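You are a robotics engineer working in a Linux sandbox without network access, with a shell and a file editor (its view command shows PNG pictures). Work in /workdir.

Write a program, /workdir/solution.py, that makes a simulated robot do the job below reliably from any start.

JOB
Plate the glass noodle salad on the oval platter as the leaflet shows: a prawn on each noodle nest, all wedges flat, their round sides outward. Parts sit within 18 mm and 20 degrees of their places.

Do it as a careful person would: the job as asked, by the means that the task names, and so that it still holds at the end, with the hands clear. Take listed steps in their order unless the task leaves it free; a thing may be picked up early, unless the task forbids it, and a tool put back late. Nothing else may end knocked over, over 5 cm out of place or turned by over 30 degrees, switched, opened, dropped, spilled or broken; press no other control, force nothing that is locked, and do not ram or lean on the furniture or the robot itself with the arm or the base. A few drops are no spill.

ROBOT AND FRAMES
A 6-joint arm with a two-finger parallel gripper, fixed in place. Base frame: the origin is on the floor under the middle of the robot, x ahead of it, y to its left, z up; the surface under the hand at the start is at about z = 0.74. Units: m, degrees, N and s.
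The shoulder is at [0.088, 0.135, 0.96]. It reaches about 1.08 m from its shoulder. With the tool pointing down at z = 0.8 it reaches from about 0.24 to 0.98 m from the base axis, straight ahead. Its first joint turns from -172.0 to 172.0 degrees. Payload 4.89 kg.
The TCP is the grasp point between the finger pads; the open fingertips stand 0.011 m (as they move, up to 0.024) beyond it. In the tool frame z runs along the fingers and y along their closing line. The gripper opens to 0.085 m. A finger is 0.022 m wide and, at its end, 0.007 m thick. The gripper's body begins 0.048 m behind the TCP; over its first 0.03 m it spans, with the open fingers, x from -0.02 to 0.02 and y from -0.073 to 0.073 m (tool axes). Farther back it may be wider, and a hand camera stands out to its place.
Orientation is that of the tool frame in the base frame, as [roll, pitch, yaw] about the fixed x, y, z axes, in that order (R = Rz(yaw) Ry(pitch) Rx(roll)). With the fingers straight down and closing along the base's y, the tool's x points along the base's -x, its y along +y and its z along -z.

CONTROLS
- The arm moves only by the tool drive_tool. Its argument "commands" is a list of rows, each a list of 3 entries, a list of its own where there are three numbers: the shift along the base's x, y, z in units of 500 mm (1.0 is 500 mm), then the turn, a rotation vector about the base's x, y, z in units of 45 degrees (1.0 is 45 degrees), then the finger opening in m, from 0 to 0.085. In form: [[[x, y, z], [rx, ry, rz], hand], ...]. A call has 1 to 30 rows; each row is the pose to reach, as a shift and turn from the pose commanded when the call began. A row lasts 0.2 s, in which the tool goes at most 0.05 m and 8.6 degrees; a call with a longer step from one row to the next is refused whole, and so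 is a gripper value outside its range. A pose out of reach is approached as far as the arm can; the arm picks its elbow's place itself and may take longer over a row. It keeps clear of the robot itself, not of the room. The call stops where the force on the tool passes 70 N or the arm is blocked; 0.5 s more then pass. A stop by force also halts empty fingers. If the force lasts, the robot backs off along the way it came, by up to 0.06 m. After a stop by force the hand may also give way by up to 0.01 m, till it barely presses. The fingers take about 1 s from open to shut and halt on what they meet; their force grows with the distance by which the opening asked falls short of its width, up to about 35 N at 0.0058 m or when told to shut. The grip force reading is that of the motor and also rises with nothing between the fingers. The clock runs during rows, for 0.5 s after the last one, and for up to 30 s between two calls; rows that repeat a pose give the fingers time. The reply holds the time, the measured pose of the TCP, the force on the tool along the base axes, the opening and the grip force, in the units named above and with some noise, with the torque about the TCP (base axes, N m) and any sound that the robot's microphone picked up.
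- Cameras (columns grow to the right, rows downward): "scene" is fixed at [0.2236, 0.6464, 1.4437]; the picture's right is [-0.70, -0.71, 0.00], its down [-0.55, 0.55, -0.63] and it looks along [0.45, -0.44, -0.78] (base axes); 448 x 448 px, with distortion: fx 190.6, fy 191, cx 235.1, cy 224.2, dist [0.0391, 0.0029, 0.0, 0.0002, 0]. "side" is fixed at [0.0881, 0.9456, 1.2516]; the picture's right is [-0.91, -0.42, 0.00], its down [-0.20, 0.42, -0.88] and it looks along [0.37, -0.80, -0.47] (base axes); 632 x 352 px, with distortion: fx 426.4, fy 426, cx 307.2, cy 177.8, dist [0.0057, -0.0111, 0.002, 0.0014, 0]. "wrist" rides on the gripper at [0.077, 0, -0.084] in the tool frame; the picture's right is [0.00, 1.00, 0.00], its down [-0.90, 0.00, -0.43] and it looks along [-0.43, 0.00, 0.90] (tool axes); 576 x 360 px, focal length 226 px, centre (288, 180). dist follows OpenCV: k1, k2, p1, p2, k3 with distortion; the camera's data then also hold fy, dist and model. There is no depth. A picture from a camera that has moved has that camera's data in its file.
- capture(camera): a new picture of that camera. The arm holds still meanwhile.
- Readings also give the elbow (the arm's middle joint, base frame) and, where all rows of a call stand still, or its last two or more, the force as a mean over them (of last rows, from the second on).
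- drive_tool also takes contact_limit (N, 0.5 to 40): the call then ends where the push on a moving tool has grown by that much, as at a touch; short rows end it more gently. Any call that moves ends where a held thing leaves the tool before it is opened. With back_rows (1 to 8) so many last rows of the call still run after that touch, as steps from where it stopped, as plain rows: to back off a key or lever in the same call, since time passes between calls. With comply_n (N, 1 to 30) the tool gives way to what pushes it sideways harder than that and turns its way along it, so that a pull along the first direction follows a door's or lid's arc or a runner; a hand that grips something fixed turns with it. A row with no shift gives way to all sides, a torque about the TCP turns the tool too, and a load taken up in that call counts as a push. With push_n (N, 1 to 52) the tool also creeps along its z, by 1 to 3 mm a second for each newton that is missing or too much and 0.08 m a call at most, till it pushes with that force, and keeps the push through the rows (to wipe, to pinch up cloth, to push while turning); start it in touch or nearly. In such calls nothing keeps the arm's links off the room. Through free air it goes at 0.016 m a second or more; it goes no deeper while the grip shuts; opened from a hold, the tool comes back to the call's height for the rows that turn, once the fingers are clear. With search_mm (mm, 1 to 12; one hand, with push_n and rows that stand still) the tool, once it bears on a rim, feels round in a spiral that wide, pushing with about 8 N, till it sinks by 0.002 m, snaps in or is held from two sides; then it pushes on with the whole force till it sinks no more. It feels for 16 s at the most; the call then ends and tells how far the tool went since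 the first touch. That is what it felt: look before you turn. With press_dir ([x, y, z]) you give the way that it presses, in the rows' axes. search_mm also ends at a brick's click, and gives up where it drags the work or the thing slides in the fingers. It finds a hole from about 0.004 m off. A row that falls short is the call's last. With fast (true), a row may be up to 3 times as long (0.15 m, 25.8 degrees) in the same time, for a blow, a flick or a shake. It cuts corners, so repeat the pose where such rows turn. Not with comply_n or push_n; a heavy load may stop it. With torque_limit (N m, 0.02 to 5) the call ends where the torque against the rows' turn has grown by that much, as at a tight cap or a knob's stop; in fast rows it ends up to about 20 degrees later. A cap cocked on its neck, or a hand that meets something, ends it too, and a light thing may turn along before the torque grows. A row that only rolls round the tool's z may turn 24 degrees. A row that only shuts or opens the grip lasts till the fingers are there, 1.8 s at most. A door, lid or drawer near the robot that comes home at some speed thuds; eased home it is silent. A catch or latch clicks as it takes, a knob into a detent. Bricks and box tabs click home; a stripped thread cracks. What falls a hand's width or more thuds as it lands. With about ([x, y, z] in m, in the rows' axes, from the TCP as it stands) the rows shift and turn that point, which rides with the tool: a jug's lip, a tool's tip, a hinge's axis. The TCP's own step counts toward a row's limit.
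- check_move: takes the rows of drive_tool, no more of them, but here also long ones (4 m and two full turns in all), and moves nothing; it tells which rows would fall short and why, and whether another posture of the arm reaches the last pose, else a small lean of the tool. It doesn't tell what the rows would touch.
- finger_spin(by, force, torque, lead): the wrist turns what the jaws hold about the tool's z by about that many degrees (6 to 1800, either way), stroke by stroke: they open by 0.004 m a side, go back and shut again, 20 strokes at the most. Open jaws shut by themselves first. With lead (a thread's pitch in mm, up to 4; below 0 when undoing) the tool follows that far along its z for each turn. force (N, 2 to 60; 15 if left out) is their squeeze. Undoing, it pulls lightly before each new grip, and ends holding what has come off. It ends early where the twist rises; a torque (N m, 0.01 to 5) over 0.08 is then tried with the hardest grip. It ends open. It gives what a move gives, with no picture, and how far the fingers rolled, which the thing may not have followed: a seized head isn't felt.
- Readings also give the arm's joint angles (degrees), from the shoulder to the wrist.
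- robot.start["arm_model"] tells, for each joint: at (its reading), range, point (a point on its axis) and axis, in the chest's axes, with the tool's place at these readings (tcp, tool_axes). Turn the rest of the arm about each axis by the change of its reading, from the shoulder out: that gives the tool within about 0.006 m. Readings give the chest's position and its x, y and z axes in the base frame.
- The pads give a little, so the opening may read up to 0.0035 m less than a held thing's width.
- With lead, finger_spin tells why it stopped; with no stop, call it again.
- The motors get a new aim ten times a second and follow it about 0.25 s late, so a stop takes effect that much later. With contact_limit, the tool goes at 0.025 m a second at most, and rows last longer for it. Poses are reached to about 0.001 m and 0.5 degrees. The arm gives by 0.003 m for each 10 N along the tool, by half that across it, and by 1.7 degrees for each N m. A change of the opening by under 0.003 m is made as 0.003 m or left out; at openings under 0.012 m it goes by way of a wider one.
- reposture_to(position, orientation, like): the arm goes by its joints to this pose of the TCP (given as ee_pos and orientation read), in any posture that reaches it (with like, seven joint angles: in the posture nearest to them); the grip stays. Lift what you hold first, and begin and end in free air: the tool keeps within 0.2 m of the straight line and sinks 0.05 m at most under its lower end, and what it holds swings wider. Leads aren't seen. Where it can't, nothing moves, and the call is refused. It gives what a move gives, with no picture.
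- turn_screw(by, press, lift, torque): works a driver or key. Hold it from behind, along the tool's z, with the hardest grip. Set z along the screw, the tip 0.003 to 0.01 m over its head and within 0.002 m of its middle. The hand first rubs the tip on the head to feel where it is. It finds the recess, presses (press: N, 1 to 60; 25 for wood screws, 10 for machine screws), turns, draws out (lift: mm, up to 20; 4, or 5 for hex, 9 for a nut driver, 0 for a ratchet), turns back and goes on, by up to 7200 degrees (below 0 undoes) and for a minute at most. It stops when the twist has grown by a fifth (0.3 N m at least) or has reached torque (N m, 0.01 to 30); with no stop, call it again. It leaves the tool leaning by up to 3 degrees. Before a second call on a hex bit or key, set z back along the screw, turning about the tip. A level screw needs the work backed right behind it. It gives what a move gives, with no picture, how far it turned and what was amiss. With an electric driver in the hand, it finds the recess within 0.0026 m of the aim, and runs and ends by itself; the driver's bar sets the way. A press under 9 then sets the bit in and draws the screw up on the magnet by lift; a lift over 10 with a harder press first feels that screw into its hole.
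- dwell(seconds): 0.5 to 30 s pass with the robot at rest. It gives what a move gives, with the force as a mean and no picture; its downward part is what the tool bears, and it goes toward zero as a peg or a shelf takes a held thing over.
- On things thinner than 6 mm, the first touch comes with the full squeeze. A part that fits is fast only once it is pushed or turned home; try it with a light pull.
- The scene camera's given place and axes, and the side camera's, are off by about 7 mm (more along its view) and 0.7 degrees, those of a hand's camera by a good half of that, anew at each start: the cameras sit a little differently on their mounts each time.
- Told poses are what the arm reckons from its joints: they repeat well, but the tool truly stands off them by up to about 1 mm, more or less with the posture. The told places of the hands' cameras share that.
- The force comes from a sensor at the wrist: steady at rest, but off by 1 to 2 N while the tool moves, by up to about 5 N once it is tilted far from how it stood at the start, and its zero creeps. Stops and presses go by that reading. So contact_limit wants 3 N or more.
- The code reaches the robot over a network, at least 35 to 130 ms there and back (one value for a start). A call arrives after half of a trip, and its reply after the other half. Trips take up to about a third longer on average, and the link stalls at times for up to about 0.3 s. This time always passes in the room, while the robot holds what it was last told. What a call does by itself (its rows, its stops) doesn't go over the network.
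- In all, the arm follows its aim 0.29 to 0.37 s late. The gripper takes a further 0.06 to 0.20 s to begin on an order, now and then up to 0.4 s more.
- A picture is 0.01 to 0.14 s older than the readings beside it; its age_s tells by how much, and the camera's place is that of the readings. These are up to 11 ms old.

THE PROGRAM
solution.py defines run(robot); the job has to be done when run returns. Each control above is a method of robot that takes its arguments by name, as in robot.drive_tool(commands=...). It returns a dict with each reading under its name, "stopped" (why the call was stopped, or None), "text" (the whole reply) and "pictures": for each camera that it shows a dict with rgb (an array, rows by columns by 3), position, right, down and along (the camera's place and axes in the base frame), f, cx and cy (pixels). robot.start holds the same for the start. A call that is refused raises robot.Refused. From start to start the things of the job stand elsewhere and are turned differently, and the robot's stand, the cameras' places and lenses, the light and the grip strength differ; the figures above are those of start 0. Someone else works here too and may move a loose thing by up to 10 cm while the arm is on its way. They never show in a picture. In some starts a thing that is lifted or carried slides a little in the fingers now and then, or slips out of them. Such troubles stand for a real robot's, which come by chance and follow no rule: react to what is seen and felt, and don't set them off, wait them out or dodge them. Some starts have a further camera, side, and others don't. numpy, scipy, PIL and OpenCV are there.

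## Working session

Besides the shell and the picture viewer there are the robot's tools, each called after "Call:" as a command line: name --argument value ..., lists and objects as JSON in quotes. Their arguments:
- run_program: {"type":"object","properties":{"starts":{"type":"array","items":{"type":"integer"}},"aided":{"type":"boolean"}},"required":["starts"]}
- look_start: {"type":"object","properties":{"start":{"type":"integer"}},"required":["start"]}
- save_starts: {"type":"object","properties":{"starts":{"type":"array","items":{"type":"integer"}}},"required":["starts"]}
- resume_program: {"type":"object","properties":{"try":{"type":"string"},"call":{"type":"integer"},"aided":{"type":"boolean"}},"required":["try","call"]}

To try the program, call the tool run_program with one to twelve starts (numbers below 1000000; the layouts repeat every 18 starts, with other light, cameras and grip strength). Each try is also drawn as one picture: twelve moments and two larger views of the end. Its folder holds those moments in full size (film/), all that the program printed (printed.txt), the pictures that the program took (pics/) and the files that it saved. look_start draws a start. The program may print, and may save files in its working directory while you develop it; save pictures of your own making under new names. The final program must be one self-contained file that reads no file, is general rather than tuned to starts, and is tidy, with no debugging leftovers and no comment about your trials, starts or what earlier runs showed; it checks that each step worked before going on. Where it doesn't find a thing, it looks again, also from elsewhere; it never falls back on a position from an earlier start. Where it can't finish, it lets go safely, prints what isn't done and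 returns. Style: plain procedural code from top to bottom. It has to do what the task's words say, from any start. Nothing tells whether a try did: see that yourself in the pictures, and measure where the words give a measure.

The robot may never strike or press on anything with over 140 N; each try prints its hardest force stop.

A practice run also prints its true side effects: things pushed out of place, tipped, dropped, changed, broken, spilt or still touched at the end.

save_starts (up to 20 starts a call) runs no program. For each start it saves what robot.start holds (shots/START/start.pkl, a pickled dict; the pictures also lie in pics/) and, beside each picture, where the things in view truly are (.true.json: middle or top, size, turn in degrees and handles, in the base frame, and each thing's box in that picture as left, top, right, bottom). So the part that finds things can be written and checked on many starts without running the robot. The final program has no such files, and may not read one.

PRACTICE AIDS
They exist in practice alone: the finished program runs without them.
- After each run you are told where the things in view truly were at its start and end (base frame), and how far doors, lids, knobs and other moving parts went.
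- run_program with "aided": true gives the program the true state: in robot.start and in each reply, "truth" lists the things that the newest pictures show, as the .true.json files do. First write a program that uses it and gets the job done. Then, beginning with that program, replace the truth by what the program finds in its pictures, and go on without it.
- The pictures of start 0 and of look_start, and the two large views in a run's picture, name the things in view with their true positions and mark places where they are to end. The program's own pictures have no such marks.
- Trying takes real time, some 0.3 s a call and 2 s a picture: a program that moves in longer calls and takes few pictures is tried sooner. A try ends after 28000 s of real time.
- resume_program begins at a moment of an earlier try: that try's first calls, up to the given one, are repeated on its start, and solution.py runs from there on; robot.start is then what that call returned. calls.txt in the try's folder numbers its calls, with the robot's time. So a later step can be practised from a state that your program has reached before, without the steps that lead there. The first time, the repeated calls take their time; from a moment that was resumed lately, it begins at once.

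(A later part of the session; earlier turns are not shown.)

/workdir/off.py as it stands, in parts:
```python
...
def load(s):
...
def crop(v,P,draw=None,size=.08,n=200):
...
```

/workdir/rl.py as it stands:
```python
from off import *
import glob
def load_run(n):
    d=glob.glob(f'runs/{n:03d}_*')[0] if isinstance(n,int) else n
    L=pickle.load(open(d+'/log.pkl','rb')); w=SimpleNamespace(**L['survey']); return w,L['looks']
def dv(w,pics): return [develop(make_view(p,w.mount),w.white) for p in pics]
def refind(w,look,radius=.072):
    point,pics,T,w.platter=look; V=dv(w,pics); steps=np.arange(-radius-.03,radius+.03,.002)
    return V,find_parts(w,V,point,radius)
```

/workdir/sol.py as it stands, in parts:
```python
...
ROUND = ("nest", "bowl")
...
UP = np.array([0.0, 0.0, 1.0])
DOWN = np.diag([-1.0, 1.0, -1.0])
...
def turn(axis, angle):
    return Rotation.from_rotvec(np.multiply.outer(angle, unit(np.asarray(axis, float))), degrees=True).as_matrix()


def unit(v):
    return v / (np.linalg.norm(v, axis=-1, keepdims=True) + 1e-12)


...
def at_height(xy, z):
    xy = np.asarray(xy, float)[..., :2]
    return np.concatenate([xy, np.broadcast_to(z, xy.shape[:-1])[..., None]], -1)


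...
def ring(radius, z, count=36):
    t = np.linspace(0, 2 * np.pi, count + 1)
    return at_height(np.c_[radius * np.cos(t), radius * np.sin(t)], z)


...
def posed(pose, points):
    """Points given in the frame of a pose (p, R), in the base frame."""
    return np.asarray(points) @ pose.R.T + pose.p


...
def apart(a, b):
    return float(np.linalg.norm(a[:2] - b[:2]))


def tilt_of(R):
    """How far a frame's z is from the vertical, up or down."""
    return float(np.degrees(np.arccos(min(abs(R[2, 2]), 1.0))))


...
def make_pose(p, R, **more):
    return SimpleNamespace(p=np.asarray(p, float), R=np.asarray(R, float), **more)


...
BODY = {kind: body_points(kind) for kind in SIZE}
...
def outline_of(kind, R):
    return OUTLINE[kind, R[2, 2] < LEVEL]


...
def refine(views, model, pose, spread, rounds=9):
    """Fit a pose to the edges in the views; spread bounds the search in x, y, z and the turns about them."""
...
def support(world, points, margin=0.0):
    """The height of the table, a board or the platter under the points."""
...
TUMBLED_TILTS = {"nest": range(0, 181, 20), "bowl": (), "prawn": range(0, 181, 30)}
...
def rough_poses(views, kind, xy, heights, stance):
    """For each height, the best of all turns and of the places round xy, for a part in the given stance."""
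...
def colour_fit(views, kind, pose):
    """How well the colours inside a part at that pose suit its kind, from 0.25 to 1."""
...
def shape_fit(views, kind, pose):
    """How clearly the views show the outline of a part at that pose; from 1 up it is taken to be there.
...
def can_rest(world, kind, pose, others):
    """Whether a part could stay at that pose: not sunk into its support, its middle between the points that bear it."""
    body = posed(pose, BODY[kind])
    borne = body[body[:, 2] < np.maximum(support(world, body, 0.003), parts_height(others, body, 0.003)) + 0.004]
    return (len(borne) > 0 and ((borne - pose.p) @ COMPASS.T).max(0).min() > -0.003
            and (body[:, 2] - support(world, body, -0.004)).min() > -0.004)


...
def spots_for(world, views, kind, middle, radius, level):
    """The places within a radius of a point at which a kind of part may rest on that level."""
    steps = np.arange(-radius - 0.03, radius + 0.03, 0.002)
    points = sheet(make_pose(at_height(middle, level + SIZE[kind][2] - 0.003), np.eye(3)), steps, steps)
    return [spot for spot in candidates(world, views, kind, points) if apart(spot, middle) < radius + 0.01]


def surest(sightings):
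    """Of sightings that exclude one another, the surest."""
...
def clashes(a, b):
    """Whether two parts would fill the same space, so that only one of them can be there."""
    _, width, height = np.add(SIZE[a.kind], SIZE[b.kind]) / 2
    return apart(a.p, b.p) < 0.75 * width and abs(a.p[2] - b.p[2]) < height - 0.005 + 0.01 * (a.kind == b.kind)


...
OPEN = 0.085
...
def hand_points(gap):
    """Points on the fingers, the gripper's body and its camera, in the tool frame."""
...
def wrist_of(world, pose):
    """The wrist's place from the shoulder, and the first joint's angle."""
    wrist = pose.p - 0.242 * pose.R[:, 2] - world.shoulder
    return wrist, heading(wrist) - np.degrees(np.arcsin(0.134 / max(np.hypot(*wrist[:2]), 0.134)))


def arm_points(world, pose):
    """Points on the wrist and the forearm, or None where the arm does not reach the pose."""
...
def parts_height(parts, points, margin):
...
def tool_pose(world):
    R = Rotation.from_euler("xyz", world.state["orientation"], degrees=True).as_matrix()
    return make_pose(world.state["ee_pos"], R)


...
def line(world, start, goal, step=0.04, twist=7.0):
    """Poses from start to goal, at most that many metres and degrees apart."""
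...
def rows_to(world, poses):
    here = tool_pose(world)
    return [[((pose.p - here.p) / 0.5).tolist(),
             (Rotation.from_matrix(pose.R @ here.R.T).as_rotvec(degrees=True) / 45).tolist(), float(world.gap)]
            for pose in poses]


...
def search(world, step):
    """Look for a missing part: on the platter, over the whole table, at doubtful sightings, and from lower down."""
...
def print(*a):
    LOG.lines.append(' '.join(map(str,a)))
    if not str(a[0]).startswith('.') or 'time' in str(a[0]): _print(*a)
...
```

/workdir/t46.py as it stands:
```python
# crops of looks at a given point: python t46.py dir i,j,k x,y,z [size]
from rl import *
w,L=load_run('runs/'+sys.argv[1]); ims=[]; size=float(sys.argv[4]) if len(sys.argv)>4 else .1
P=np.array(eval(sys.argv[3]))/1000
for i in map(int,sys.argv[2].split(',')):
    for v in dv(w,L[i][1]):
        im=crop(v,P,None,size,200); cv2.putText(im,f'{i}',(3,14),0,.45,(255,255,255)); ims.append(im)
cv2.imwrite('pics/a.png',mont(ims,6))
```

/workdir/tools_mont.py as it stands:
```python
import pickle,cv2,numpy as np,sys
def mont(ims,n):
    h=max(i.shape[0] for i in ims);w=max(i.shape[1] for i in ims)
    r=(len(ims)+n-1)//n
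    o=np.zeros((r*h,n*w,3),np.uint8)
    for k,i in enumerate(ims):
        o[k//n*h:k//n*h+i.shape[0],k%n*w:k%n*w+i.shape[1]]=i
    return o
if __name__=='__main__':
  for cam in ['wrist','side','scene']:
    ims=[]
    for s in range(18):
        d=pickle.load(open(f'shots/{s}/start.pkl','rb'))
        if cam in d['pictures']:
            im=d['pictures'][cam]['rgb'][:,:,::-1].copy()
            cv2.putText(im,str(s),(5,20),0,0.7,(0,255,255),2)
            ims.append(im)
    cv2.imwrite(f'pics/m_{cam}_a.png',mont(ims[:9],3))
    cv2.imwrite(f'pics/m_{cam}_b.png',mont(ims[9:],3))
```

View /workdir/pics/a.png

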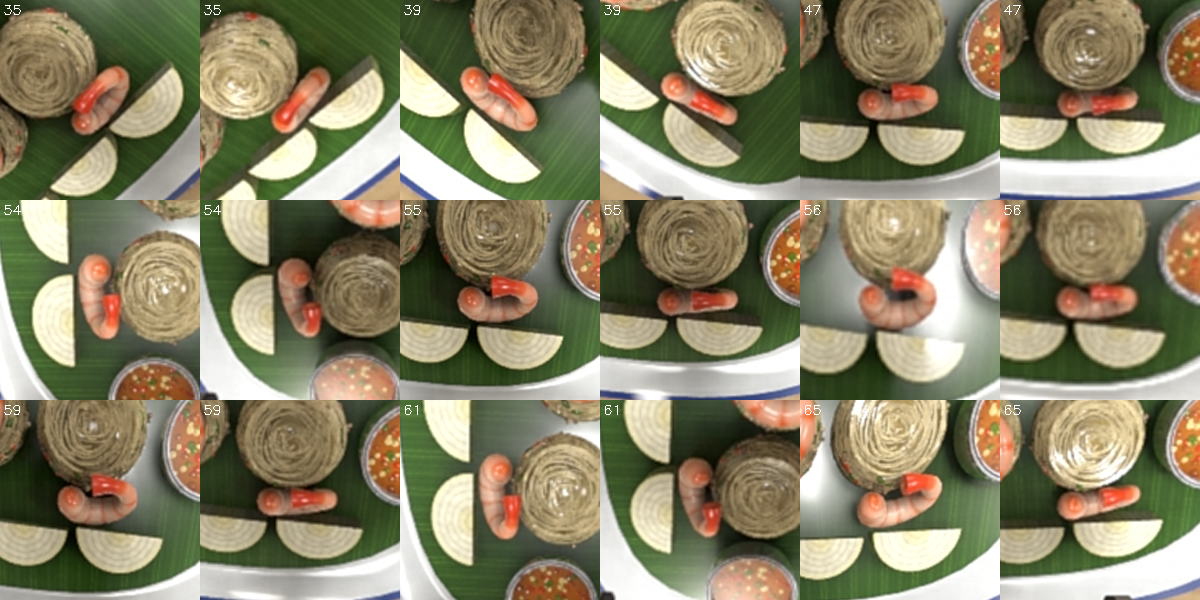

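```bash
cd /workdir && export OMP_NUM_THREADS=1 OPENBLAS_NUM_THREADS=1; cat > t47.py <<'EOF'
from rl import *
w,L=load_run('runs/020_start137'); ims=[]
P=np.array([.383,.598,.764])
parts=[]
for i in (45,46,48,53):
    V,F=refind(w,L[i]); parts=surest(parts+[f for f in F if f.sure>1.25])
w.parts=parts
for i in (35,39,47,54,55,56,59,61,65):
    V=dv(w,L[i][1]); kind='prawn'
    sp=[(round(l,3),np.round((s-P)[:2]*1e3).astype(int).tolist()) for l in w.table.p[2]+np.array([.005,.02,.04]) for s in spots_for(w,V,kind,L[i][0],.09,l) if apart(s,P)<.03]
    print(i,'aim',np.round((L[i][0]-P)*1e3),'spots',sp)
    point=P; others=parts
    around = np.r_[point[None], point + ring(0.015, 0.0, 12)]
    floors = support(w, around)
    levels = np.arange(floors.min(), max(floors.max(), parts_height(others, around, 0.005).max()) + 0.003, 0.005)
    rough = []
    t0=time.time()
    for tilt in TUMBLED_TILTS[kind]:
        for hinge in range(0, 1 if kind in ROUND or tilt % 180 == 0 else 360, 30):
            stance = turn([1, 0, 0], tilt) @ turn(UP, hinge)
            rough += rough_poses(V, kind, point, levels - (BODY[kind] @ stance[2]).min(), stance)
    rough.sort(key=lambda pose: -pose.score * colour_fit(V, kind, pose))
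    res=[]
    for start in rough[:8]:
        pose = refine(V, outline_of(kind, start.R), start, [0.001, 0.001, 0.002, 7, 7, 7], 14)
        res.append((shape_fit(V,kind,pose)*colour_fit(V,kind,pose),pose))
        print('   ',np.round((pose.p-P)*1e3),'t%.0f'%np.degrees(np.arccos(pose.R[2,2])),'open up %.2f'%pose.R[2,0],'shape %.2f col %.2f'%(shape_fit(V,kind,pose),colour_fit(V,kind,pose)),can_rest(w,kind,pose,others))
    print('  t',time.time()-t0)
    pose=max(res,key=lambda r:r[0])[1]
    for v in V: ims.append(crop(v,P,(outline_of(kind,pose.R),pose),.07,200))
cv2.imwrite('pics/a.png',mont(ims,6))
EOF
python3 t47.py 2>&1 | cut -c1-200
```

```text
35 aim [-58.  11. -12.] spots [(np.float64(0.745), [4, 3]), (np.float64(0.76), [-4, 3]), (np.float64(0.78), [-14, 3])]
    [-0. -0.  1.] t63 open up 0.74 shape 1.11 col 1.00 True
    [-0. -0.  1.] t63 open up 0.73 shape 1.11 col 1.00 True
    [-4.  2.  8.] t64 open up -0.80 shape 0.77 col 1.00 False
    [-4.  2.  8.] t64 open up -0.80 shape 0.80 col 1.00 False
    [-1.  2.  4.] t63 open up -0.44 shape 1.01 col 1.00 True
    [ 0. -0. -0.] t63 open up 0.61 shape 1.03 col 1.00 True
    [ 0. -0. -1.] t63 open up 0.57 shape 1.08 col 1.00 True
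    [0. 0. 4.] t64 open up 0.49 shape 0.82 col 1.00 True
  t 4.148298263549805
39 aim [-58.  11.  -6.] spots [(np.float64(0.745), [8, 1]), (np.float64(0.76), [2, -3]), (np.float64(0.78), [-6, -5])]
    [-0.  2.  3.] t61 open up -0.72 shape 1.02 col 1.00 True
    [-0.  2.  2.] t64 open up 0.26 shape 0.82 col 1.00 True
    [-1. -1.  1.] t63 open up 0.51 shape 1.10 col 1.00 True
    [-1. -0.  1.] t63 open up 0.67 shape 1.09 col 1.00 True
    [-1. -1.  1.] t63 open up 0.51 shape 1.10 col 1.00 True
    [-0.  2.  3.] t62 open up -0.62 shape 0.64 col 1.00 True
    [-0.  3.  2.] t62 open up -0.36 shape 0.98 col 1.00 True
    [-1.  0.  1.] t63 open up 0.79 shape 0.99 col 1.00 True
  t 4.2056567668914795
47 aim [-16. -28.  14.] spots [(np.float64(0.745), [10, 2]), (np.float64(0.76), [6, -4]), (np.float64(0.78), [0, -10])]
    [ 1. -1.  1.] t62 open up 0.42 shape 0.82 col 1.00 True
    [ 1. -1. -1.] t115 open up -0.37 shape 0.98 col 1.00 True
    [2. 1. 0.] t60 open up 0.35 shape 0.94 col 1.00 True
    [ 3.  2. -6.] t60 open up -0.36 shape 1.01 col 1.00 True
    [ 1. -1.  6.] t63 open up 0.50 shape 0.76 col 1.00 False
    [ 0. -1. -3.] t62 open up -0.80 shape 0.45 col 1.00 True
    [-1. -1.  1.] t58 open up -0.79 shape 0.46 col 1.00 False
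    [1. 1. 0.] t60 open up 0.35 shape 0.94 col 1.00 True
  t 4.306186199188232
54 aim [-16. -28.  14.] spots [(np.float64(0.745), [4, 2]), (np.float64(0.76), [4, -2]), (np.float64(0.78), [6, -8])]
    [ 1.  1. -3.] t61 open up 0.41 shape 1.09 col 1.00 True
    [ 1.  1. -2.] t61 open up 0.48 shape 1.09 col 1.00 True
    [ 2.  1. -4.] t60 open up -0.44 shape 1.02 col 1.00 True
    [ 1.  1. -3.] t60 open up 0.27 shape 1.07 col 1.00 True
    [ 1.  1. -2.] t60 open up 0.27 shape 1.08 col 1.00 True
    [ 1.  0. -4.] t54 open up -0.07 shape 1.05 col 1.00 True
    [ 0. -1.  1.] t61 open up 0.73 shape 0.94 col 1.00 True
    [ 0. -1.  2.] t62 open up 0.60 shape 1.07 col 1.00 True
  t 4.279785394668579
55 aim [ 1.  1. -3.] spots [(np.float64(0.745), [7, 1]), (np.float64(0.76), [3, -1]), (np.float64(0.78), [-1, -5])]
    [ 0. -1.  2.] t62 open up 0.80 shape 1.06 col 1.00 True
    [2. 1. 4.] t61 open up -0.50 shape 0.50 col 1.00 True
    [1. 1. 3.] t62 open up 0.32 shape 0.61 col 1.00 True
    [2. 1. 4.] t61 open up -0.50 shape 0.46 col 1.00 True
    [2. 0. 4.] t61 open up -0.23 shape 0.46 col 1.00 True
    [ 2. -0.  7.] t57 open up 0.70 shape 0.80 col 1.00 True
    [2. 0. 4.] t61 open up -0.23 shape 0.47 col 1.00 True
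    [ 1. -1.  1.] t63 open up 0.64 shape 0.98 col 1.00 True
  t 4.201200485229492
56 aim [ 1.  1. -3.] spots [(np.float64(0.745), [3, 1]), (np.float64(0.76), [3, -1]), (np.float64(0.78), [1, -3])]
    [ 2. -1.  5.] t65 open up 0.65 shape 0.95 col 1.00 False
    [ 1. -1.  5.] t65 open up 0.65 shape 0.95 col 1.00 False
    [ 1. -2.  1.] t63 open up 0.62 shape 1.09 col 1.00 True
    [-2. -5. 27.] t91 open up -0.65 shape 0.32 col 1.00 True
    [ 1. -2.  1.] t63 open up 0.62 shape 1.09 col 1.00 True
    [ 1. -2.  1.] t63 open up 0.62 shape 1.09 col 1.00 True
    [ 2. -1.  5.] t65 open up 0.62 shape 0.91 col 1.00 False
    [-2. -5. 26.] t91 open up -0.67 shape 0.46 col 1.00 True
  t 4.135509490966797
59 aim [ 1.  1. -3.] spots [(np.float64(0.745), [7, 1]), (np.float64(0.76), [3, -1]), (np.float64(0.78), [-1, -5])]
    [1. 1. 3.] t64 open up 0.38 shape 0.97 col 1.00 True
    [ 1. -1.  2.] t62 open up 0.78 shape 1.07 col 1.00 True
    [ 1. -1.  5.] t62 open up 0.58 shape 0.91 col 1.00 True
    [ 1. -2. 10.] t58 open up 0.61 shape 0.70 col 1.00 False
    [ 1. -2. 13.] t57 open up 0.45 shape 0.66 col 1.00 False
    [3. 1. 2.] t64 open up -0.50 shape 0.79 col 1.00 True
    [2. 1. 2.] t64 open up -0.24 shape 0.75 col 1.00 True
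    [2. 1. 2.] t64 open up -0.23 shape 0.78 col 1.00 True
  t 4.193544626235962
61 aim [-16. -28.  14.] spots [(np.float64(0.745), [2, 2]), (np.float64(0.76), [4, -2]), (np.float64(0.78), [6, -8])]
    [ 1.  1. -3.] t60 open up 0.44 shape 1.08 col 1.00 True
    [ 1.  1. -3.] t59 open up 0.25 shape 1.10 col 1.00 True
    [ 1.  1. -3.] t59 open up 0.25 shape 1.10 col 1.00 True
    [ 1.  1. -3.] t59 open up 0.25 shape 1.10 col 1.00 True
    [ 1.  1. -3.] t59 open up 0.25 shape 1.10 col 1.00 True
    [ 2.  1. -5.] t60 open up -0.45 shape 1.02 col 1.00 True
    [ 0. -1.  0.] t62 open up 0.59 shape 1.11 col 1.00 True
    [ 3. -3.  8.] t59 open up 0.23 shape 0.66 col 1.00 False
  t 3.9640984535217285
65 aim [ 53. -38.  -3.] spots [(np.float64(0.745), [5, 2]), (np.float64(0.76), [7, -4]), (np.float64(0.78), [7, -10])]
    [3. 2. 4.] t57 open up 0.64 shape 0.99 col 1.00 True
    [1. 4. 3.] t55 open up 0.53 shape 0.82 col 1.00 True
    [2. 3. 2.] t54 open up 0.42 shape 0.93 col 1.00 True
    [2. 1. 2.] t64 open up 0.00 shape 0.67 col 1.00 True
    [ 3. -3. 12.] t57 open up 0.50 shape 0.79 col 1.00 False
    [1. 3. 4.] t58 open up 0.72 shape 0.77 col 0.50 True
    [2. 1. 2.] t64 open up 0.33 shape 1.05 col 1.00 True
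    [ 1. -0.  0.] t63 open up 0.72 shape 1.00 col 1.00 True
  t 3.9215354919433594
```

View /workdir/pics/a.png

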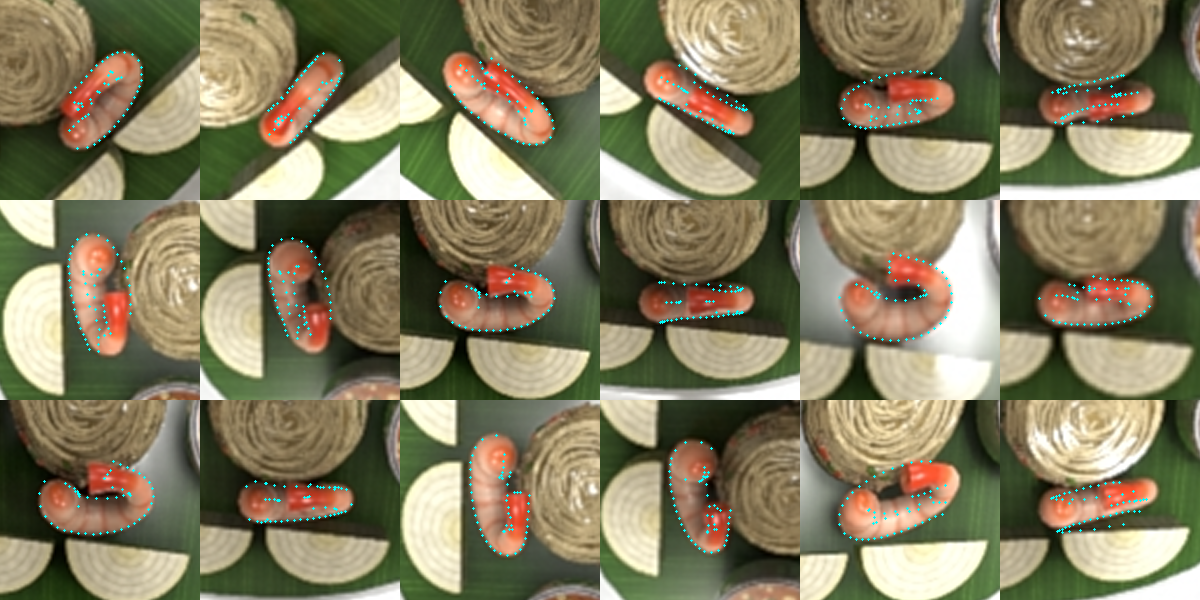

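```bash
cd /workdir && export OMP_NUM_THREADS=1 OPENBLAS_NUM_THREADS=1; python3 t46.py 020_start137 85,87,88 497,753,757 .14; sed -n 3p runs/020_start137/trace.txt; sed -n 275,284p runs/020_start137/trace.txt | cut -c1-200
```

```text
. calibrated [0.4083, 0.5307, 0.7456] 136.7268 [0.2519, -1.9774, -1.2703, -0.8518, 2.7572, 1.9295] 894
. look85 prawn[497, 753, 756] y-51 t62 s0.93
The prawn is not where it seemed to be.
. look86 prawn[493, 762, 756] y-38 t60 s1.00
. step ('prawn', -0.058, 0.0, 0) 4 1384.2
. look87 prawn[497, 753, 757] y-36 t62 s0.90
The prawn is not where it seemed to be.
. look88 prawn[496, 754, 762] y-34 t81 s1.31
. step ('prawn', -0.058, 0.0, 0) 5 1396.9
. look89 prawn[497, 754, 756] y-35 t63 s0.94
. plan prawn cost 16.4 width 0.0407 entry 0.0537 snug False lean 44 rel [0.0004, 0.0169, 0.0189] goal [0.1509, 0.6271, 0.7702] STAGE
```

View /workdir/pics/a.png

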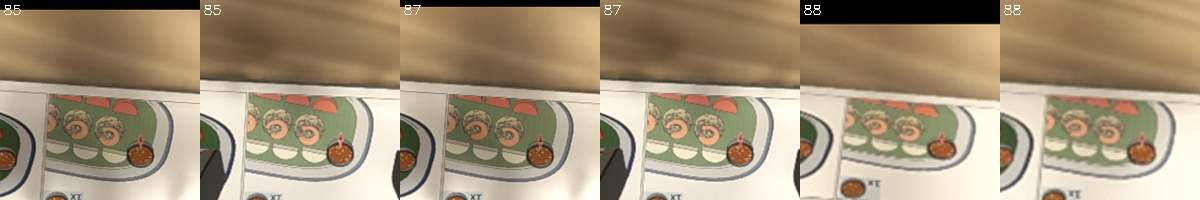

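```bash
cd /workdir && cat > solution.py <<'EOF'
import numpy as np, time
def run(robot):
    print(robot.start['ee_pos'], robot.start['orientation'], robot.start['joint angles'])
    for rows in ([[[0.0583*2*k/10, 0.294*2*k/10, 0],[0,0,0],0.0468] for k in range(1,11)], [[[0.1,0,0],[0,0,0],0.0468]], [[[0,0,-0.1],[0,0,0],0.0468],[[0.2,0,0],[0,0,0],0.0468]]):
        t=time.time()
        r=robot.check_move(commands=rows)
        print({k:v for k,v in r.items() if k not in('pictures',)}, time.time()-t)
    r=robot.drive_tool(commands=[[[0.0583*2*k/20, 0.294*2*k/20, 0],[0,0,0],0.0468] for k in range(1,11)])
    print(r['text'])
    r=robot.drive_tool(commands=[[[0.02*k, 0, 0],[0,0,0],0.0468] for k in range(1,4)])
    print(r['text'])
EOF
```

```text
(no output)
```

Call:
resume_program --try "020_start142" --call 532

```text
start 142: the program ran to its end; ended at 882 s after 5 calls; force stops 0; side effects: dressing cup is still touched; picture: runs/021_start142/film.png
truly, at the start (base frame, m): oval platter middle [0.431, 0.137, 0.751], turned 149.0 degrees; glass noodle nest middle [0.291, -0.331, 0.76], turned -16.0 degrees; prawn middle [0.396, -0.337, 0.751], turned 101.0 degrees; glass noodle nest middle [0.44, -0.13, 0.763], turned -107.0 degrees; prawn middle [0.461, -0.195, 0.757], turned 177.0 degrees; glass noodle nest middle [0.569, -0.364, 0.753], turned 111.0 degrees; prawn middle [0.477, -0.377, 0.747], turned 120.0 degrees; tomato wedge middle [0.51, 0.593, 0.746], turned 144.0 degrees; onion wedge middle [0.299, 0.453, 0.756], turned -30.0 degrees; tomato wedge middle [0.402, 0.38, 0.756], turned -107.0 degrees; onion wedge middle [0.402, 0.47, 0.756], turned -90.0 degrees; tomato wedge middle [0.478, 0.38, 0.756], turned -73.0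 degrees; onion wedge middle [0.453, 0.468, 0.756], turned -59.0 degrees; tomato wedge middle [0.403, 0.556, 0.746], turned -8.0 degrees; onion wedge middle [0.562, 0.375, 0.756], turned 78.0 degrees; lime wedge middle [0.454, -0.269, 0.756], turned 25.0 degrees
truly, at the end (base frame, m): oval platter middle [0.431, 0.137, 0.751], turned 149.0 degrees; glass noodle nest middle [0.433, 0.136, 0.759], turned -50.0 degrees; prawn middle [0.434, 0.136, 0.779], turned 9.0 degrees; glass noodle nest middle [0.382, 0.166, 0.759], turned -107.0 degrees; prawn middle [0.484, 0.109, 0.779], turned 50.0 degrees; glass noodle nest middle [0.484, 0.108, 0.759], turned 80.0 degrees; prawn middle [0.385, 0.165, 0.779], turned -30.0 degrees; tomato wedge middle [0.47, 0.049, 0.752], turned 149.0 degrees; onion wedge middle [0.527, 0.146, 0.752], turned -31.0 degrees; tomato wedge middle [0.337, 0.128, 0.752], turned 149.0 degrees; onion wedge middle [0.486, 0.175, 0.752], turned -31.0 degrees; tomato wedge middle [0.38, 0.098, 0.752], turned 149.0 degrees; onion wedge middle [0.44, 0.203, 0.752], turned -31.0 degrees; tomato wedge middle [0.425, 0.072, 0.752], turned 149.0 degrees; onion wedge middle [0.394, 0.226, 0.752], turned -31.0 degrees; lime wedge middle [0.546, 0.097, 0.752], turned -121.0 degrees
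[0.2699, -0.1475, 0.7781] [155.8, -16.2, 113.5] [-87.7, -1.4, 0.0, 156.1, 131.0, 73.2, -21.3]
{'stopped': None, 'text': "would fall short: row 1, 2, 3, 4, 5, 6, 7, 8, 9, 10 (row 1: the arm would meet the robot's body; short by 0.005 m and 0.0 degrees; another posture of the arm reaches the last pose)", 'would fall short': "row 1, 2, 3, 4, 5, 6, 7, 8, 9, 10 (row 1: the arm would meet the robot's body; short by 0.005 m and 0.0 degrees; another posture of the arm reaches the last pose)"} 0.1995844841003418
{'stopped': None, 'text': 'every row is in reach', 'every row is in reach': ''} 0.17759943008422852
{'stopped': None, 'text': 'every row is in reach', 'every row is in reach': ''} 0.17162370681762695
time: 880.1
ee_pos: [0.2749, -0.123, 0.7794]
orientation: [155.9, -16.1, 113.4]
force: [-4.7, -2.8, 5.5]
moment: [0.12, -0.22, -0.03]
finger_gap: 0.0498
grip_force: 16.4
joint angles: [-86.2, -4.8, 0.0, 158.8, 130.9, 72.6, -19.8]
elbow: [0.0651, 0.0361, 1.383]
out of reach, approached as far as the arm can: row 2 (row 2: the arm would meet the robot's body; short by 0.004 m and 0.0 degrees)
joints allow a turn about the tool's z of: [0.0, -150.0]
chest position: [-0.0003, 0.0, 0.9599]
chest axes: [[1.0, 0.0, 0.0001], [0.0, 1.0, 0.0], [-0.0001, 0.0, 1.0]]
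time: 881.5
ee_pos: [0.3044, -0.1218, 0.78]
orientation: [155.6, -16.2, 113.6]
force: [-5.8, -0.7, 6.2]
moment: [0.12, -0.21, -0.05]
finger_gap: 0.0498
grip_force: 16.0
joint angles: [-79.2, -1.0, 0.0, 156.7, 134.5, 69.8, -13.2]
elbow: [0.0658, 0.008, 1.3849]
joints allow a turn about the tool's z of: [180.0, -160.0]
chest position: [-0.0003, 0.0, 0.9599]
chest axes: [[1.0, 0.0, 0.0001], [0.0, 1.0, 0.0], [-0.0001, 0.0, 1.0]]
```

```bash
cd /workdir
cat src/[a-i]*.py | grep -v -E '^\s*trace(_[a-z]+)?\(' > solution.py; cat >> solution.py <<'EOF'

import re, pickle
def run(robot):
    world = SimpleNamespace(robot=robot, state=robot.start, gap=OPEN, shoulder=np.array(robot.start["chest position"]) + [0.06, 0, 0])
    rnd = np.random.default_rng(1); out = []
    while len(out) < 1500:
        az = rnd.uniform(-60, 110); z = rnd.choice([0.765, 0.80, 0.85, 0.92, 1.07]) + rnd.uniform(0, .02)
        lean = rnd.choice([0, 12, 24, 35, 50, 65]); ld = rnd.uniform(0, 360); yaw = rnd.uniform(0, 360)
        R = turn(turn(UP, ld)[:, 0], lean) @ turn(UP, yaw) @ DOWN
        e = turn(UP, az)[:, 0]
        far, near = (make_pose(at_height(world.shoulder + e * r, z), R) for r in (0.55, 0.15))
        if arm_points(world, far) is None: continue
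        here = tool_pose(world)
        poses = line(world, here, far, 0.2, 40)
        n = len(poses)
        poses += line(world, far, near, 0.021, 40)
        if len(poses) > 30: continue
        r = robot.check_move(commands=rows_to(world, poses))
        out.append((n, [(p.p, p.R) for p in poses], r.get('would fall short')))
    pickle.dump((world.shoulder, out), open('body.pkl', 'wb'))
    print(robot.dwell(seconds=.5)['time'])
EOF
```

```text
(no output)
```

Call:
run_program --starts '[142]' --aided true

```text
start 142: the program ran to its end; ended at 209 s after 1501 calls; force stops 0; side effects: none; picture: runs/022_start142/film.png
truly, at the start (base frame, m): oval platter middle [0.431, 0.137, 0.751], turned 149.0 degrees; glass noodle nest middle [0.291, -0.331, 0.76], turned -16.0 degrees; prawn middle [0.396, -0.337, 0.751], turned 101.0 degrees; glass noodle nest middle [0.44, -0.13, 0.763], turned -107.0 degrees; prawn middle [0.461, -0.195, 0.757], turned 177.0 degrees; glass noodle nest middle [0.569, -0.364, 0.753], turned 111.0 degrees; prawn middle [0.477, -0.377, 0.747], turned 120.0 degrees; tomato wedge middle [0.51, 0.593, 0.746], turned 144.0 degrees; onion wedge middle [0.299, 0.453, 0.756], turned -30.0 degrees; tomato wedge middle [0.402, 0.38, 0.756], turned -107.0 degrees; onion wedge middle [0.402, 0.47, 0.756], turned -90.0 degrees; tomato wedge middle [0.478, 0.38, 0.756], turned -73.0 degrees; onion wedge middle [0.453, 0.468, 0.756], turned -59.0 degrees; tomato wedge middle [0.403, 0.556, 0.746], turned -8.0 degrees; onion wedge middle [0.562, 0.375, 0.756], turned 78.0 degrees; lime wedge middle [0.454, -0.269, 0.756], turned 25.0 degrees
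truly, at the end (base frame, m): oval platter middle [0.431, 0.137, 0.751], turned 149.0 degrees; glass noodle nest middle [0.291, -0.331, 0.76], turned -16.0 degrees; prawn middle [0.396, -0.337, 0.751], turned 101.0 degrees; glass noodle nest middle [0.44, -0.13, 0.763], turned -107.0 degrees; prawn middle [0.461, -0.195, 0.757], turned 177.0 degrees; glass noodle nest middle [0.569, -0.364, 0.753], turned 111.0 degrees; prawn middle [0.477, -0.377, 0.747], turned 120.0 degrees; tomato wedge middle [0.51, 0.593, 0.746], turned 144.0 degrees; onion wedge middle [0.299, 0.453, 0.756], turned -30.0 degrees; tomato wedge middle [0.402, 0.38, 0.756], turned -107.0 degrees; onion wedge middle [0.402, 0.47, 0.756], turned -90.0 degrees; tomato wedge middle [0.478, 0.38, 0.756], turned -73.0 degrees; onion wedge middle [0.453, 0.468, 0.756], turned -59.0 degrees; tomato wedge middle [0.403, 0.556, 0.746], turned -8.0 degrees; onion wedge middle [0.562, 0.375, 0.756], turned 78.0 degrees; lime wedge middle [0.454, -0.269, 0.756], turned 25.0 degrees
209.2
```

```bash
cd /workdir && export OMP_NUM_THREADS=1 OPENBLAS_NUM_THREADS=1; cat > t48.py <<'EOF'
from off import *
import re, collections
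sh,out=pickle.load(open('runs/022_start142/body.pkl','rb'))
w=SimpleNamespace(shoulder=sh)
C=collections.Counter(); rows=[]
for n,poses,txt in out:
    if not txt: C['ok']+=1; first=len(poses)+1; why=''
    else:
        m=re.search(r'\(row (\d+): ([^;]*);',txt); first=int(m.group(1)); why=re.sub(r'\d+','N',m.group(2))
    P=[make_pose(*p) for p in poses]
    if txt: C[(why,first<=n)]+=1
    if first<=n: 
        if arm_points(w,P[first-1]) is not None: C['early, model ok']+=1
        continue
    mine=next((k+1 for k in range(n,len(P)) if arm_points(w,P[k]) is None),len(P)+1)
    rows.append((why,first,mine,P))
for k,v in C.most_common(): print(v,k)
print(collections.Counter((why,int(np.clip(first-mine,-6,3))) for why,first,mine,P in rows).most_common())
pickle.dump(rows,open('data/body.pkl','wb'))
EOF
python3 t48.py
```

```text
936 ("the arm would meet the robot's body", False)
281 ok
207 early, model ok
131 ('joint N at its end (N is at the shoulder)', True)
78 ("the arm would meet the robot's body", True)
46 ('joint N at its end (N is at the shoulder)', False)
28 ("the arm can't take that pose from this posture", False)
[(("the arm would meet the robot's body", 0), 291), (('', 0), 268), (("the arm would meet the robot's body", 1), 193), (("the arm would meet the robot's body", -6), 119), (("the arm would meet the robot's body", -1), 102), (("the arm would meet the robot's body", -2), 83), (("the arm would meet the robot's body", -3), 69), (("the arm would meet the robot's body", -4), 44), (("the arm would meet the robot's body", -5), 26), (("the arm can't take that pose from this posture", 1), 14), (("the arm can't take that pose from this posture", 0), 13), (('', 1), 11), (('joint N at its end (N is at the shoulder)', -6), 7), (("the arm would meet the robot's body",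 3), 7), (('joint N at its end (N is at the shoulder)', 1), 6), (('joint N at its end (N is at the shoulder)', -1), 6), (('joint N at its end (N is at the shoulder)', -2), 5), (('joint N at its end (N is at the shoulder)', -5), 5), (('joint N at its end (N is at the shoulder)', -3), 4), (('joint N at its end (N is at the shoulder)', 0), 4), (('joint N at its end (N is at the shoulder)', 3), 4), (('joint N at its end (N is at the shoulder)', -4), 3), (("the arm would meet the robot's body", 2), 2), (('joint N at its end (N is at the shoulder)', 2), 2), (('', 2), 1), (("the arm can't take that pose from this posture", -2), 1), (('', 3), 1)]
```

```bash
cd /workdir && export OMP_NUM_THREADS=1 OPENBLAS_NUM_THREADS=1; cat > t49.py <<'EOF'
from off import *
import re, collections
import matplotlib; 
EOF
python3 -c "import matplotlib" 2>&1; cat > t49.py <<'EOF'
from off import *
import re, collections
sh,out=pickle.load(open('runs/022_start142/body.pkl','rb'))
w=SimpleNamespace(shoulder=sh)
S=[]
for n,poses,txt in out:
    first=len(poses)+1; why=''
    if txt:
        m=re.search(r'\(row (\d+): ([^;]*);',txt); first=int(m.group(1)); why=m.group(2)
    P=[make_pose(*p) for p in poses]
    for k in range(min(first,len(P))): S.append((P[k], why if k==first-1 else ''))
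def feat(pose):
    wrist, swing = wrist_of(w, pose)
    side, along = turn(UP, swing)[:, 1], pose.R[:, 2]
    bend = wrist + 0.1 * unit(np.cross(side, along))
    fe = bend - 0.134 * side
    span = np.linalg.norm(fe)
    lift = np.degrees(np.arccos(np.clip((0.425 ** 2 + span ** 2 - 0.392 ** 2) / (2 * 0.425 * span),-1,1)))
    elbow = turn(side, -lift) @ unit(fe) * 0.425
    fw=turn(UP,swing)[:,0]
    roll = np.degrees(np.arctan2(side @ pose.R[:, 0], side @ pose.R[:, 1]))
    H=posed(pose,hand_points(.085))-sh
    fa=np.linspace(fe,elbow,12)
    return dict(fx=fe@fw,fz=fe[2],span=span,w2=np.degrees(np.arccos(along@side)),w1=np.degrees(np.arccos(unit(fe-elbow)@unit(along-side*(along@side)))),roll=roll,
      hr=np.hypot(H[:,0],H[:,1]).min(), hf=np.linalg.norm(H[:,None]-fa,axis=-1).min(), wr=np.hypot(*wrist[:2]), br=np.hypot(*bend[:2]), tr=np.hypot(*(pose.p-sh)[:2]), z=pose.p[2], lean=tilt_of(pose.R), swing=swing)
if __name__=='__main__':
    F=[(feat(p),why,arm_points(w,p) is not None) for p,why in S]
    pickle.dump(F,open('data/bodyF.pkl','wb'))
    print(collections.Counter((why,ok) for f,why,ok in F))
    im=np.full((700,1400,3),255,np.uint8)
    for pas in (0,1):
      for f,why,ok in F:
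        if bool(why)!=pas or not ok: continue
        c=(200,200,200) if not why else (0,0,255) if 'body' in why else (255,0,0)
        cv2.circle(im,(int(100+f['fx']*1200),int(450-f['fz']*1000)),2,c,-1)
        cv2.circle(im,(int(800+f['w1']*3),int(700-f['w2']*3.8)),2,c,-1)
    cv2.line(im,(100,0),(100,700),(0,0,0)); cv2.line(im,(0,450),(700,450),(0,0,0))
    for x in (.1,.2,.3): cv2.line(im,(int(100+1200*x),440),(int(100+1200*x),460),(0,0,0))
    cv2.imwrite('pics/a.png',im)
    bad=[f for f,why,ok in F if ok and why and f['span']>.25]
    for f,why,ok in [x for x in F if x[2] and x[1] and x[0]['span']>.25][:40]: print(why[:20],{k:round(float(v),3 if abs(v)<2 else 0) for k,v in f.items()})
    print(len(bad))
EOF
python3 t49.py | cut -c1-250
```

```text
Traceback (most recent call last):
  File "<string>", line 1, in <module>
    import matplotlib
ModuleNotFoundError: No module named 'matplotlib'
Counter({('', True): 24556, ("the arm would meet the robot's body", True): 521, ("the arm would meet the robot's body", False): 493, ('', False): 291, ('joint 6 at its end (1 is at the shoulder)', True): 154, ("the arm can't take that pose from this 
the arm would meet t {'fx': 0.315, 'fz': 0.078, 'span': 0.325, 'w2': 155.0, 'w1': 39.0, 'roll': 57.0, 'hr': 0.321, 'hf': 0.042, 'wr': 0.435, 'br': 0.342, 'tr': 0.41, 'z': 0.923, 'lean': 65.0, 'swing': 39.0}
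the arm would meet t {'fx': 0.229, 'fz': 0.274, 'span': 0.358, 'w2': 116.0, 'w1': 47.0, 'roll': -50.0, 'hr': 0.28, 'hf': 0.081, 'wr': 0.348, 'br': 0.266, 'tr': 0.41, 'z': 1.077, 'lean': 35.0, 'swing': 64.0}
the arm would meet t {'fx': 0.272, 'fz': 0.165, 'span': 0.318, 'w2': 94.0, 'w1': 113.0, 'roll': 59.0, 'hr': 0.107, 'hf': 0.156, 'wr': 0.342, 'br': 0.303, 'tr': 0.15, 'z': 0.932, 'lean': 65.0, 'swing': -1.241}
the arm would meet t {'fx': 0.165, 'fz': 0.23, 'span': 0.283, 'w2': 85.0, 'w1': 103.0, 'roll': 35.0, 'hr': 0.126, 'hf': 0.167, 'wr': 0.281, 'br': 0.212, 'tr': 0.19, 'z': 0.935, 'lean': 35.0, 'swing': -28.0}
joint 6 at its end ( {'fx': 0.521, 'fz': 0.038, 'span': 0.522, 'w2': 43.0, 'w1': 93.0, 'roll': 86.0, 'hr': 0.484, 'hf': 0.22, 'wr': 0.598, 'br': 0.538, 'tr': 0.55, 'z': 0.817, 'lean': 65.0, 'swing': -81.0}
the arm would meet t {'fx': 0.258, 'fz': 0.129, 'span': 0.289, 'w2': 58.0, 'w1': 82.0, 'roll': -79.0, 'hr': 0.226, 'hf': 0.204, 'wr': 0.36, 'br': 0.291, 'tr': 0.33, 'z': 0.868, 'lean': 50.0, 'swing': -109.0}
joint 6 at its end ( {'fx': 0.339, 'fz': -0.002, 'span': 0.339, 'w2': 80.0, 'w1': 3.0, 'roll': 141.0, 'hr': 0.445, 'hf': 0.176, 'wr': 0.453, 'br': 0.365, 'tr': 0.55, 'z': 0.773, 'lean': 24.0, 'swing': -57.0}
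joint 6 at its end ( {'fx': 0.453, 'fz': 0.178, 'span': 0.487, 'w2': 125.0, 'w1': 56.0, 'roll': -110.0, 'hr': 0.456, 'hf': 0.102, 'wr': 0.569, 'br': 0.473, 'tr': 0.55, 'z': 0.938, 'lean': 35.0, 'swing': 70.0}
the arm would meet t {'fx': 0.252, 'fz': 0.377, 'span': 0.454, 'w2': 98.0, 'w1': 95.0, 'roll': 3.0, 'hr': 0.242, 'hf': 0.148, 'wr': 0.376, 'br': 0.286, 'tr': 0.33, 'z': 1.085, 'lean': 12.0, 'swing': 56.0}
the arm would meet t {'fx': 0.197, 'fz': 0.196, 'span': 0.277, 'w2': 99.0, 'w1': 47.0, 'roll': 27.0, 'hr': 0.264, 'hf': 0.147, 'wr': 0.324, 'br': 0.238, 'tr': 0.356, 'z': 0.941, 'lean': 14.0, 'swing': 54.0}
the arm would meet t {'fx': 0.246, 'fz': 0.385, 'span': 0.457, 'w2': 92.0, 'w1': 112.0, 'roll': -95.0, 'hr': 0.212, 'hf': 0.151, 'wr': 0.363, 'br': 0.28, 'tr': 0.27, 'z': 1.083, 'lean': 24.0, 'swing': 42.0}
the arm would meet t {'fx': 0.236, 'fz': 0.295, 'span': 0.378, 'w2': 87.0, 'w1': 51.0, 'roll': 43.0, 'hr': 0.332, 'hf': 0.164, 'wr': 0.354, 'br': 0.272, 'tr': 0.45, 'z': 1.074, 'lean': 24.0, 'swing': 48.0}
the arm would meet t {'fx': 0.205, 'fz': 0.294, 'span': 0.359, 'w2': 37.0, 'w1': 122.0, 'roll': 36.0, 'hr': 0.244, 'hf': 0.226, 'wr': 0.306, 'br': 0.245, 'tr': 0.37, 'z': 1.081, 'lean': 65.0, 'swing': -109.0}
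the arm would meet t {'fx': 0.208, 'fz': 0.344, 'span': 0.402, 'w2': 78.0, 'w1': 81.0, 'roll': -30.0, 'hr': 0.248, 'hf': 0.163, 'wr': 0.336, 'br': 0.248, 'tr': 0.37, 'z': 1.073, 'lean': 12.0, 'swing': 32.0}
the arm would meet t {'fx': 0.156, 'fz': 0.223, 'span': 0.272, 'w2': 79.0, 'w1': 101.0, 'roll': -73.0, 'hr': 0.122, 'hf': 0.16, 'wr': 0.275, 'br': 0.206, 'tr': 0.21, 'z': 0.929, 'lean': 35.0, 'swing': -86.0}
the arm would meet t {'fx': 0.194, 'fz': 0.308, 'span': 0.364, 'w2': 72.0, 'w1': 143.0, 'roll': -11.0, 'hr': 0.118, 'hf': 0.155, 'wr': 0.273, 'br': 0.235, 'tr': 0.21, 'z': 1.076, 'lean': 65.0, 'swing': -63.0}
joint 6 at its end ( {'fx': 0.43, 'fz': 0.046, 'span': 0.432, 'w2': 67.0, 'w1': 42.0, 'roll': 146.0, 'hr': 0.483, 'hf': 0.193, 'wr': 0.546, 'br': 0.45, 'tr': 0.55, 'z': 0.772, 'lean': 24.0, 'swing': -62.0}
joint 6 at its end ( {'fx': 0.501, 'fz': 0.37, 'span': 0.622, 'w2': 109.0, 'w1': 117.0, 'roll': -126.0, 'hr': 0.419, 'hf': 0.128, 'wr': 0.6, 'br': 0.519, 'tr': 0.465, 'z': 1.083, 'lean': 37.0, 'swing': 56.0}
the arm would meet t {'fx': 0.358, 'fz': -0.003, 'span': 0.358, 'w2': 155.0, 'w1': 18.0, 'roll': 99.0, 'hr': 0.363, 'hf': 0.064, 'wr': 0.477, 'br': 0.382, 'tr': 0.47, 'z': 0.859, 'lean': 65.0, 'swing': 48.0}
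joint 6 at its end ( {'fx': 0.576, 'fz': 0.058, 'span': 0.579, 'w2': 108.0, 'w1': 79.0, 'roll': 151.0, 'hr': 0.514, 'hf': 0.128, 'wr': 0.676, 'br': 0.592, 'tr': 0.55, 'z': 0.769, 'lean': 35.0, 'swing': -36.0}
the arm would meet t {'fx': 0.112, 'fz': 0.232, 'span': 0.258, 'w2': 98.0, 'w1': 98.0, 'roll': -55.0, 'hr': 0.082, 'hf': 0.12, 'wr': 0.244, 'br': 0.175, 'tr': 0.15, 'z': 0.932, 'lean': 24.0, 'swing': -20.0}
the arm would meet t {'fx': 0.212, 'fz': 0.165, 'span': 0.269, 'w2': 78.0, 'w1': 115.0, 'roll': 120.0, 'hr': 0.141, 'hf': 0.177, 'wr': 0.289, 'br': 0.251, 'tr': 0.19, 'z': 0.933, 'lean': 65.0, 'swing': 24.0}
joint 6 at its end ( {'fx': 0.016, 'fz': 0.34, 'span': 0.34, 'w2': 96.0, 'w1': 97.0, 'roll': 140.0, 'hr': 0.122, 'hf': 0.149, 'wr': 0.176, 'br': 0.135, 'tr': 0.19, 'z': 1.081, 'lean': 12.0, 'swing': -58.0}
the arm would meet t {'fx': 0.194, 'fz': 0.348, 'span': 0.398, 'w2': 85.0, 'w1': 81.0, 'roll': 26.0, 'hr': 0.259, 'hf': 0.168, 'wr': 0.322, 'br': 0.235, 'tr': 0.351, 'z': 1.077, 'lean': 7.0, 'swing': 45.0}
joint 6 at its end ( {'fx': 0.441, 'fz': 0.094, 'span': 0.451, 'w2': 50.0, 'w1': 73.0, 'roll': 117.0, 'hr': 0.458, 'hf': 0.213, 'wr': 0.544, 'br': 0.461, 'tr': 0.519, 'z': 0.843, 'lean': 49.0, 'swing': -57.0}
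the arm would meet t {'fx': 0.241, 'fz': 0.314, 'span': 0.396, 'w2': 85.0, 'w1': 60.0, 'roll': -23.0, 'hr': 0.299, 'hf': 0.154, 'wr': 0.362, 'br': 0.276, 'tr': 0.437, 'z': 1.074, 'lean': 18.0, 'swing': 54.0}
joint 6 at its end ( {'fx': 0.433, 'fz': 0.085, 'span': 0.442, 'w2': 90.0, 'w1': 40.0, 'roll': -133.0, 'hr': 0.458, 'hf': 0.16, 'wr': 0.55, 'br': 0.454, 'tr': 0.55, 'z': 0.803, 'lean': 0.0, 'swing': 59.0}
the arm would meet t {'fx': 0.407, 'fz': -0.044, 'span': 0.409, 'w2': 152.0, 'w1': 4.0, 'roll': 75.0, 'hr': 0.434, 'hf': 0.045, 'wr': 0.516, 'br': 0.428, 'tr': 0.55, 'z': 0.854, 'lean': 65.0, 'swing': 10.0}
the arm would meet t {'fx': 0.453, 'fz': 0.216, 'span': 0.502, 'w2': 126.0, 'w1': 95.0, 'roll': -88.0, 'hr': 0.37, 'hf': 0.09, 'wr': 0.551, 'br': 0.472, 'tr': 0.423, 'z': 0.959, 'lean': 49.0, 'swing': 82.0}
joint 6 at its end ( {'fx': 0.662, 'fz': -0.005, 'span': 0.662, 'w2': 127.0, 'w1': 110.0, 'roll': -150.0, 'hr': 0.526, 'hf': 0.092, 'wr': 0.727, 'br': 0.675, 'tr': 0.55, 'z': 0.768, 'lean': 65.0, 'swing': 21.0}
the arm would meet t {'fx': 0.537, 'fz': 0.35, 'span': 0.641, 'w2': 106.0, 'w1': 132.0, 'roll': -119.0, 'hr': 0.393, 'hf': 0.122, 'wr': 0.617, 'br': 0.553, 'tr': 0.433, 'z': 1.081, 'lean': 51.0, 'swing': 75.0}
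the arm would meet t {'fx': 0.539, 'fz': 0.059, 'span': 0.543, 'w2': 148.0, 'w1': 81.0, 'roll': 67.0, 'hr': 0.477, 'hf': 0.05, 'wr': 0.634, 'br': 0.556, 'tr': 0.55, 'z': 0.858, 'lean': 65.0, 'swing': 21.0}
the arm would meet t {'fx': 0.179, 'fz': 0.207, 'span': 0.273, 'w2': 114.0, 'w1': 43.0, 'roll': 4.0, 'hr': 0.221, 'hf': 0.124, 'wr': 0.304, 'br': 0.223, 'tr': 0.347, 'z': 0.989, 'lean': 30.0, 'swing': 66.0}
joint 6 at its end ( {'fx': 0.4, 'fz': 0.198, 'span': 0.446, 'w2': 79.0, 'w1': 51.0, 'roll': -125.0, 'hr': 0.443, 'hf': 0.177, 'wr': 0.517, 'br': 0.421, 'tr': 0.55, 'z': 0.93, 'lean': 12.0, 'swing': 59.0}
the arm would meet t {'fx': 0.257, 'fz': 0.334, 'span': 0.421, 'w2': 85.0, 'w1': 68.0, 'roll': -79.0, 'hr': 0.325, 'hf': 0.151, 'wr': 0.38, 'br': 0.29, 'tr': 0.43, 'z': 1.076, 'lean': 12.0, 'swing': 51.0}
joint 6 at its end ( {'fx': 0.388, 'fz': 0.354, 'span': 0.525, 'w2': 106.0, 'w1': 128.0, 'roll': 154.0, 'hr': 0.265, 'hf': 0.131, 'wr': 0.474, 'br': 0.41, 'tr': 0.29, 'z': 1.084, 'lean': 50.0, 'swing': -34.0}
the arm would meet t {'fx': 0.202, 'fz': 0.205, 'span': 0.287, 'w2': 90.0, 'w1': 60.0, 'roll': 150.0, 'hr': 0.269, 'hf': 0.161, 'wr': 0.33, 'br': 0.242, 'tr': 0.33, 'z': 0.923, 'lean': 0.0, 'swing': 44.0}
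the arm would meet t {'fx': 0.128, 'fz': 0.232, 'span': 0.265, 'w2': 82.0, 'w1': 96.0, 'roll': 67.0, 'hr': 0.13, 'hf': 0.172, 'wr': 0.258, 'br': 0.186, 'tr': 0.21, 'z': 0.932, 'lean': 24.0, 'swing': -111.0}
the arm would meet t {'fx': 0.202, 'fz': 0.206, 'span': 0.288, 'w2': 90.0, 'w1': 60.0, 'roll': -35.0, 'hr': 0.223, 'hf': 0.138, 'wr': 0.33, 'br': 0.242, 'tr': 0.33, 'z': 0.924, 'lean': 0.0, 'swing': 61.0}
joint 6 at its end ( {'fx': 0.482, 'fz': 0.069, 'span': 0.487, 'w2': 88.0, 'w1': 53.0, 'roll': 157.0, 'hr': 0.503, 'hf': 0.164, 'wr': 0.595, 'br': 0.501, 'tr': 0.55, 'z': 0.772, 'lean': 12.0, 'swing': -34.0}
384
```

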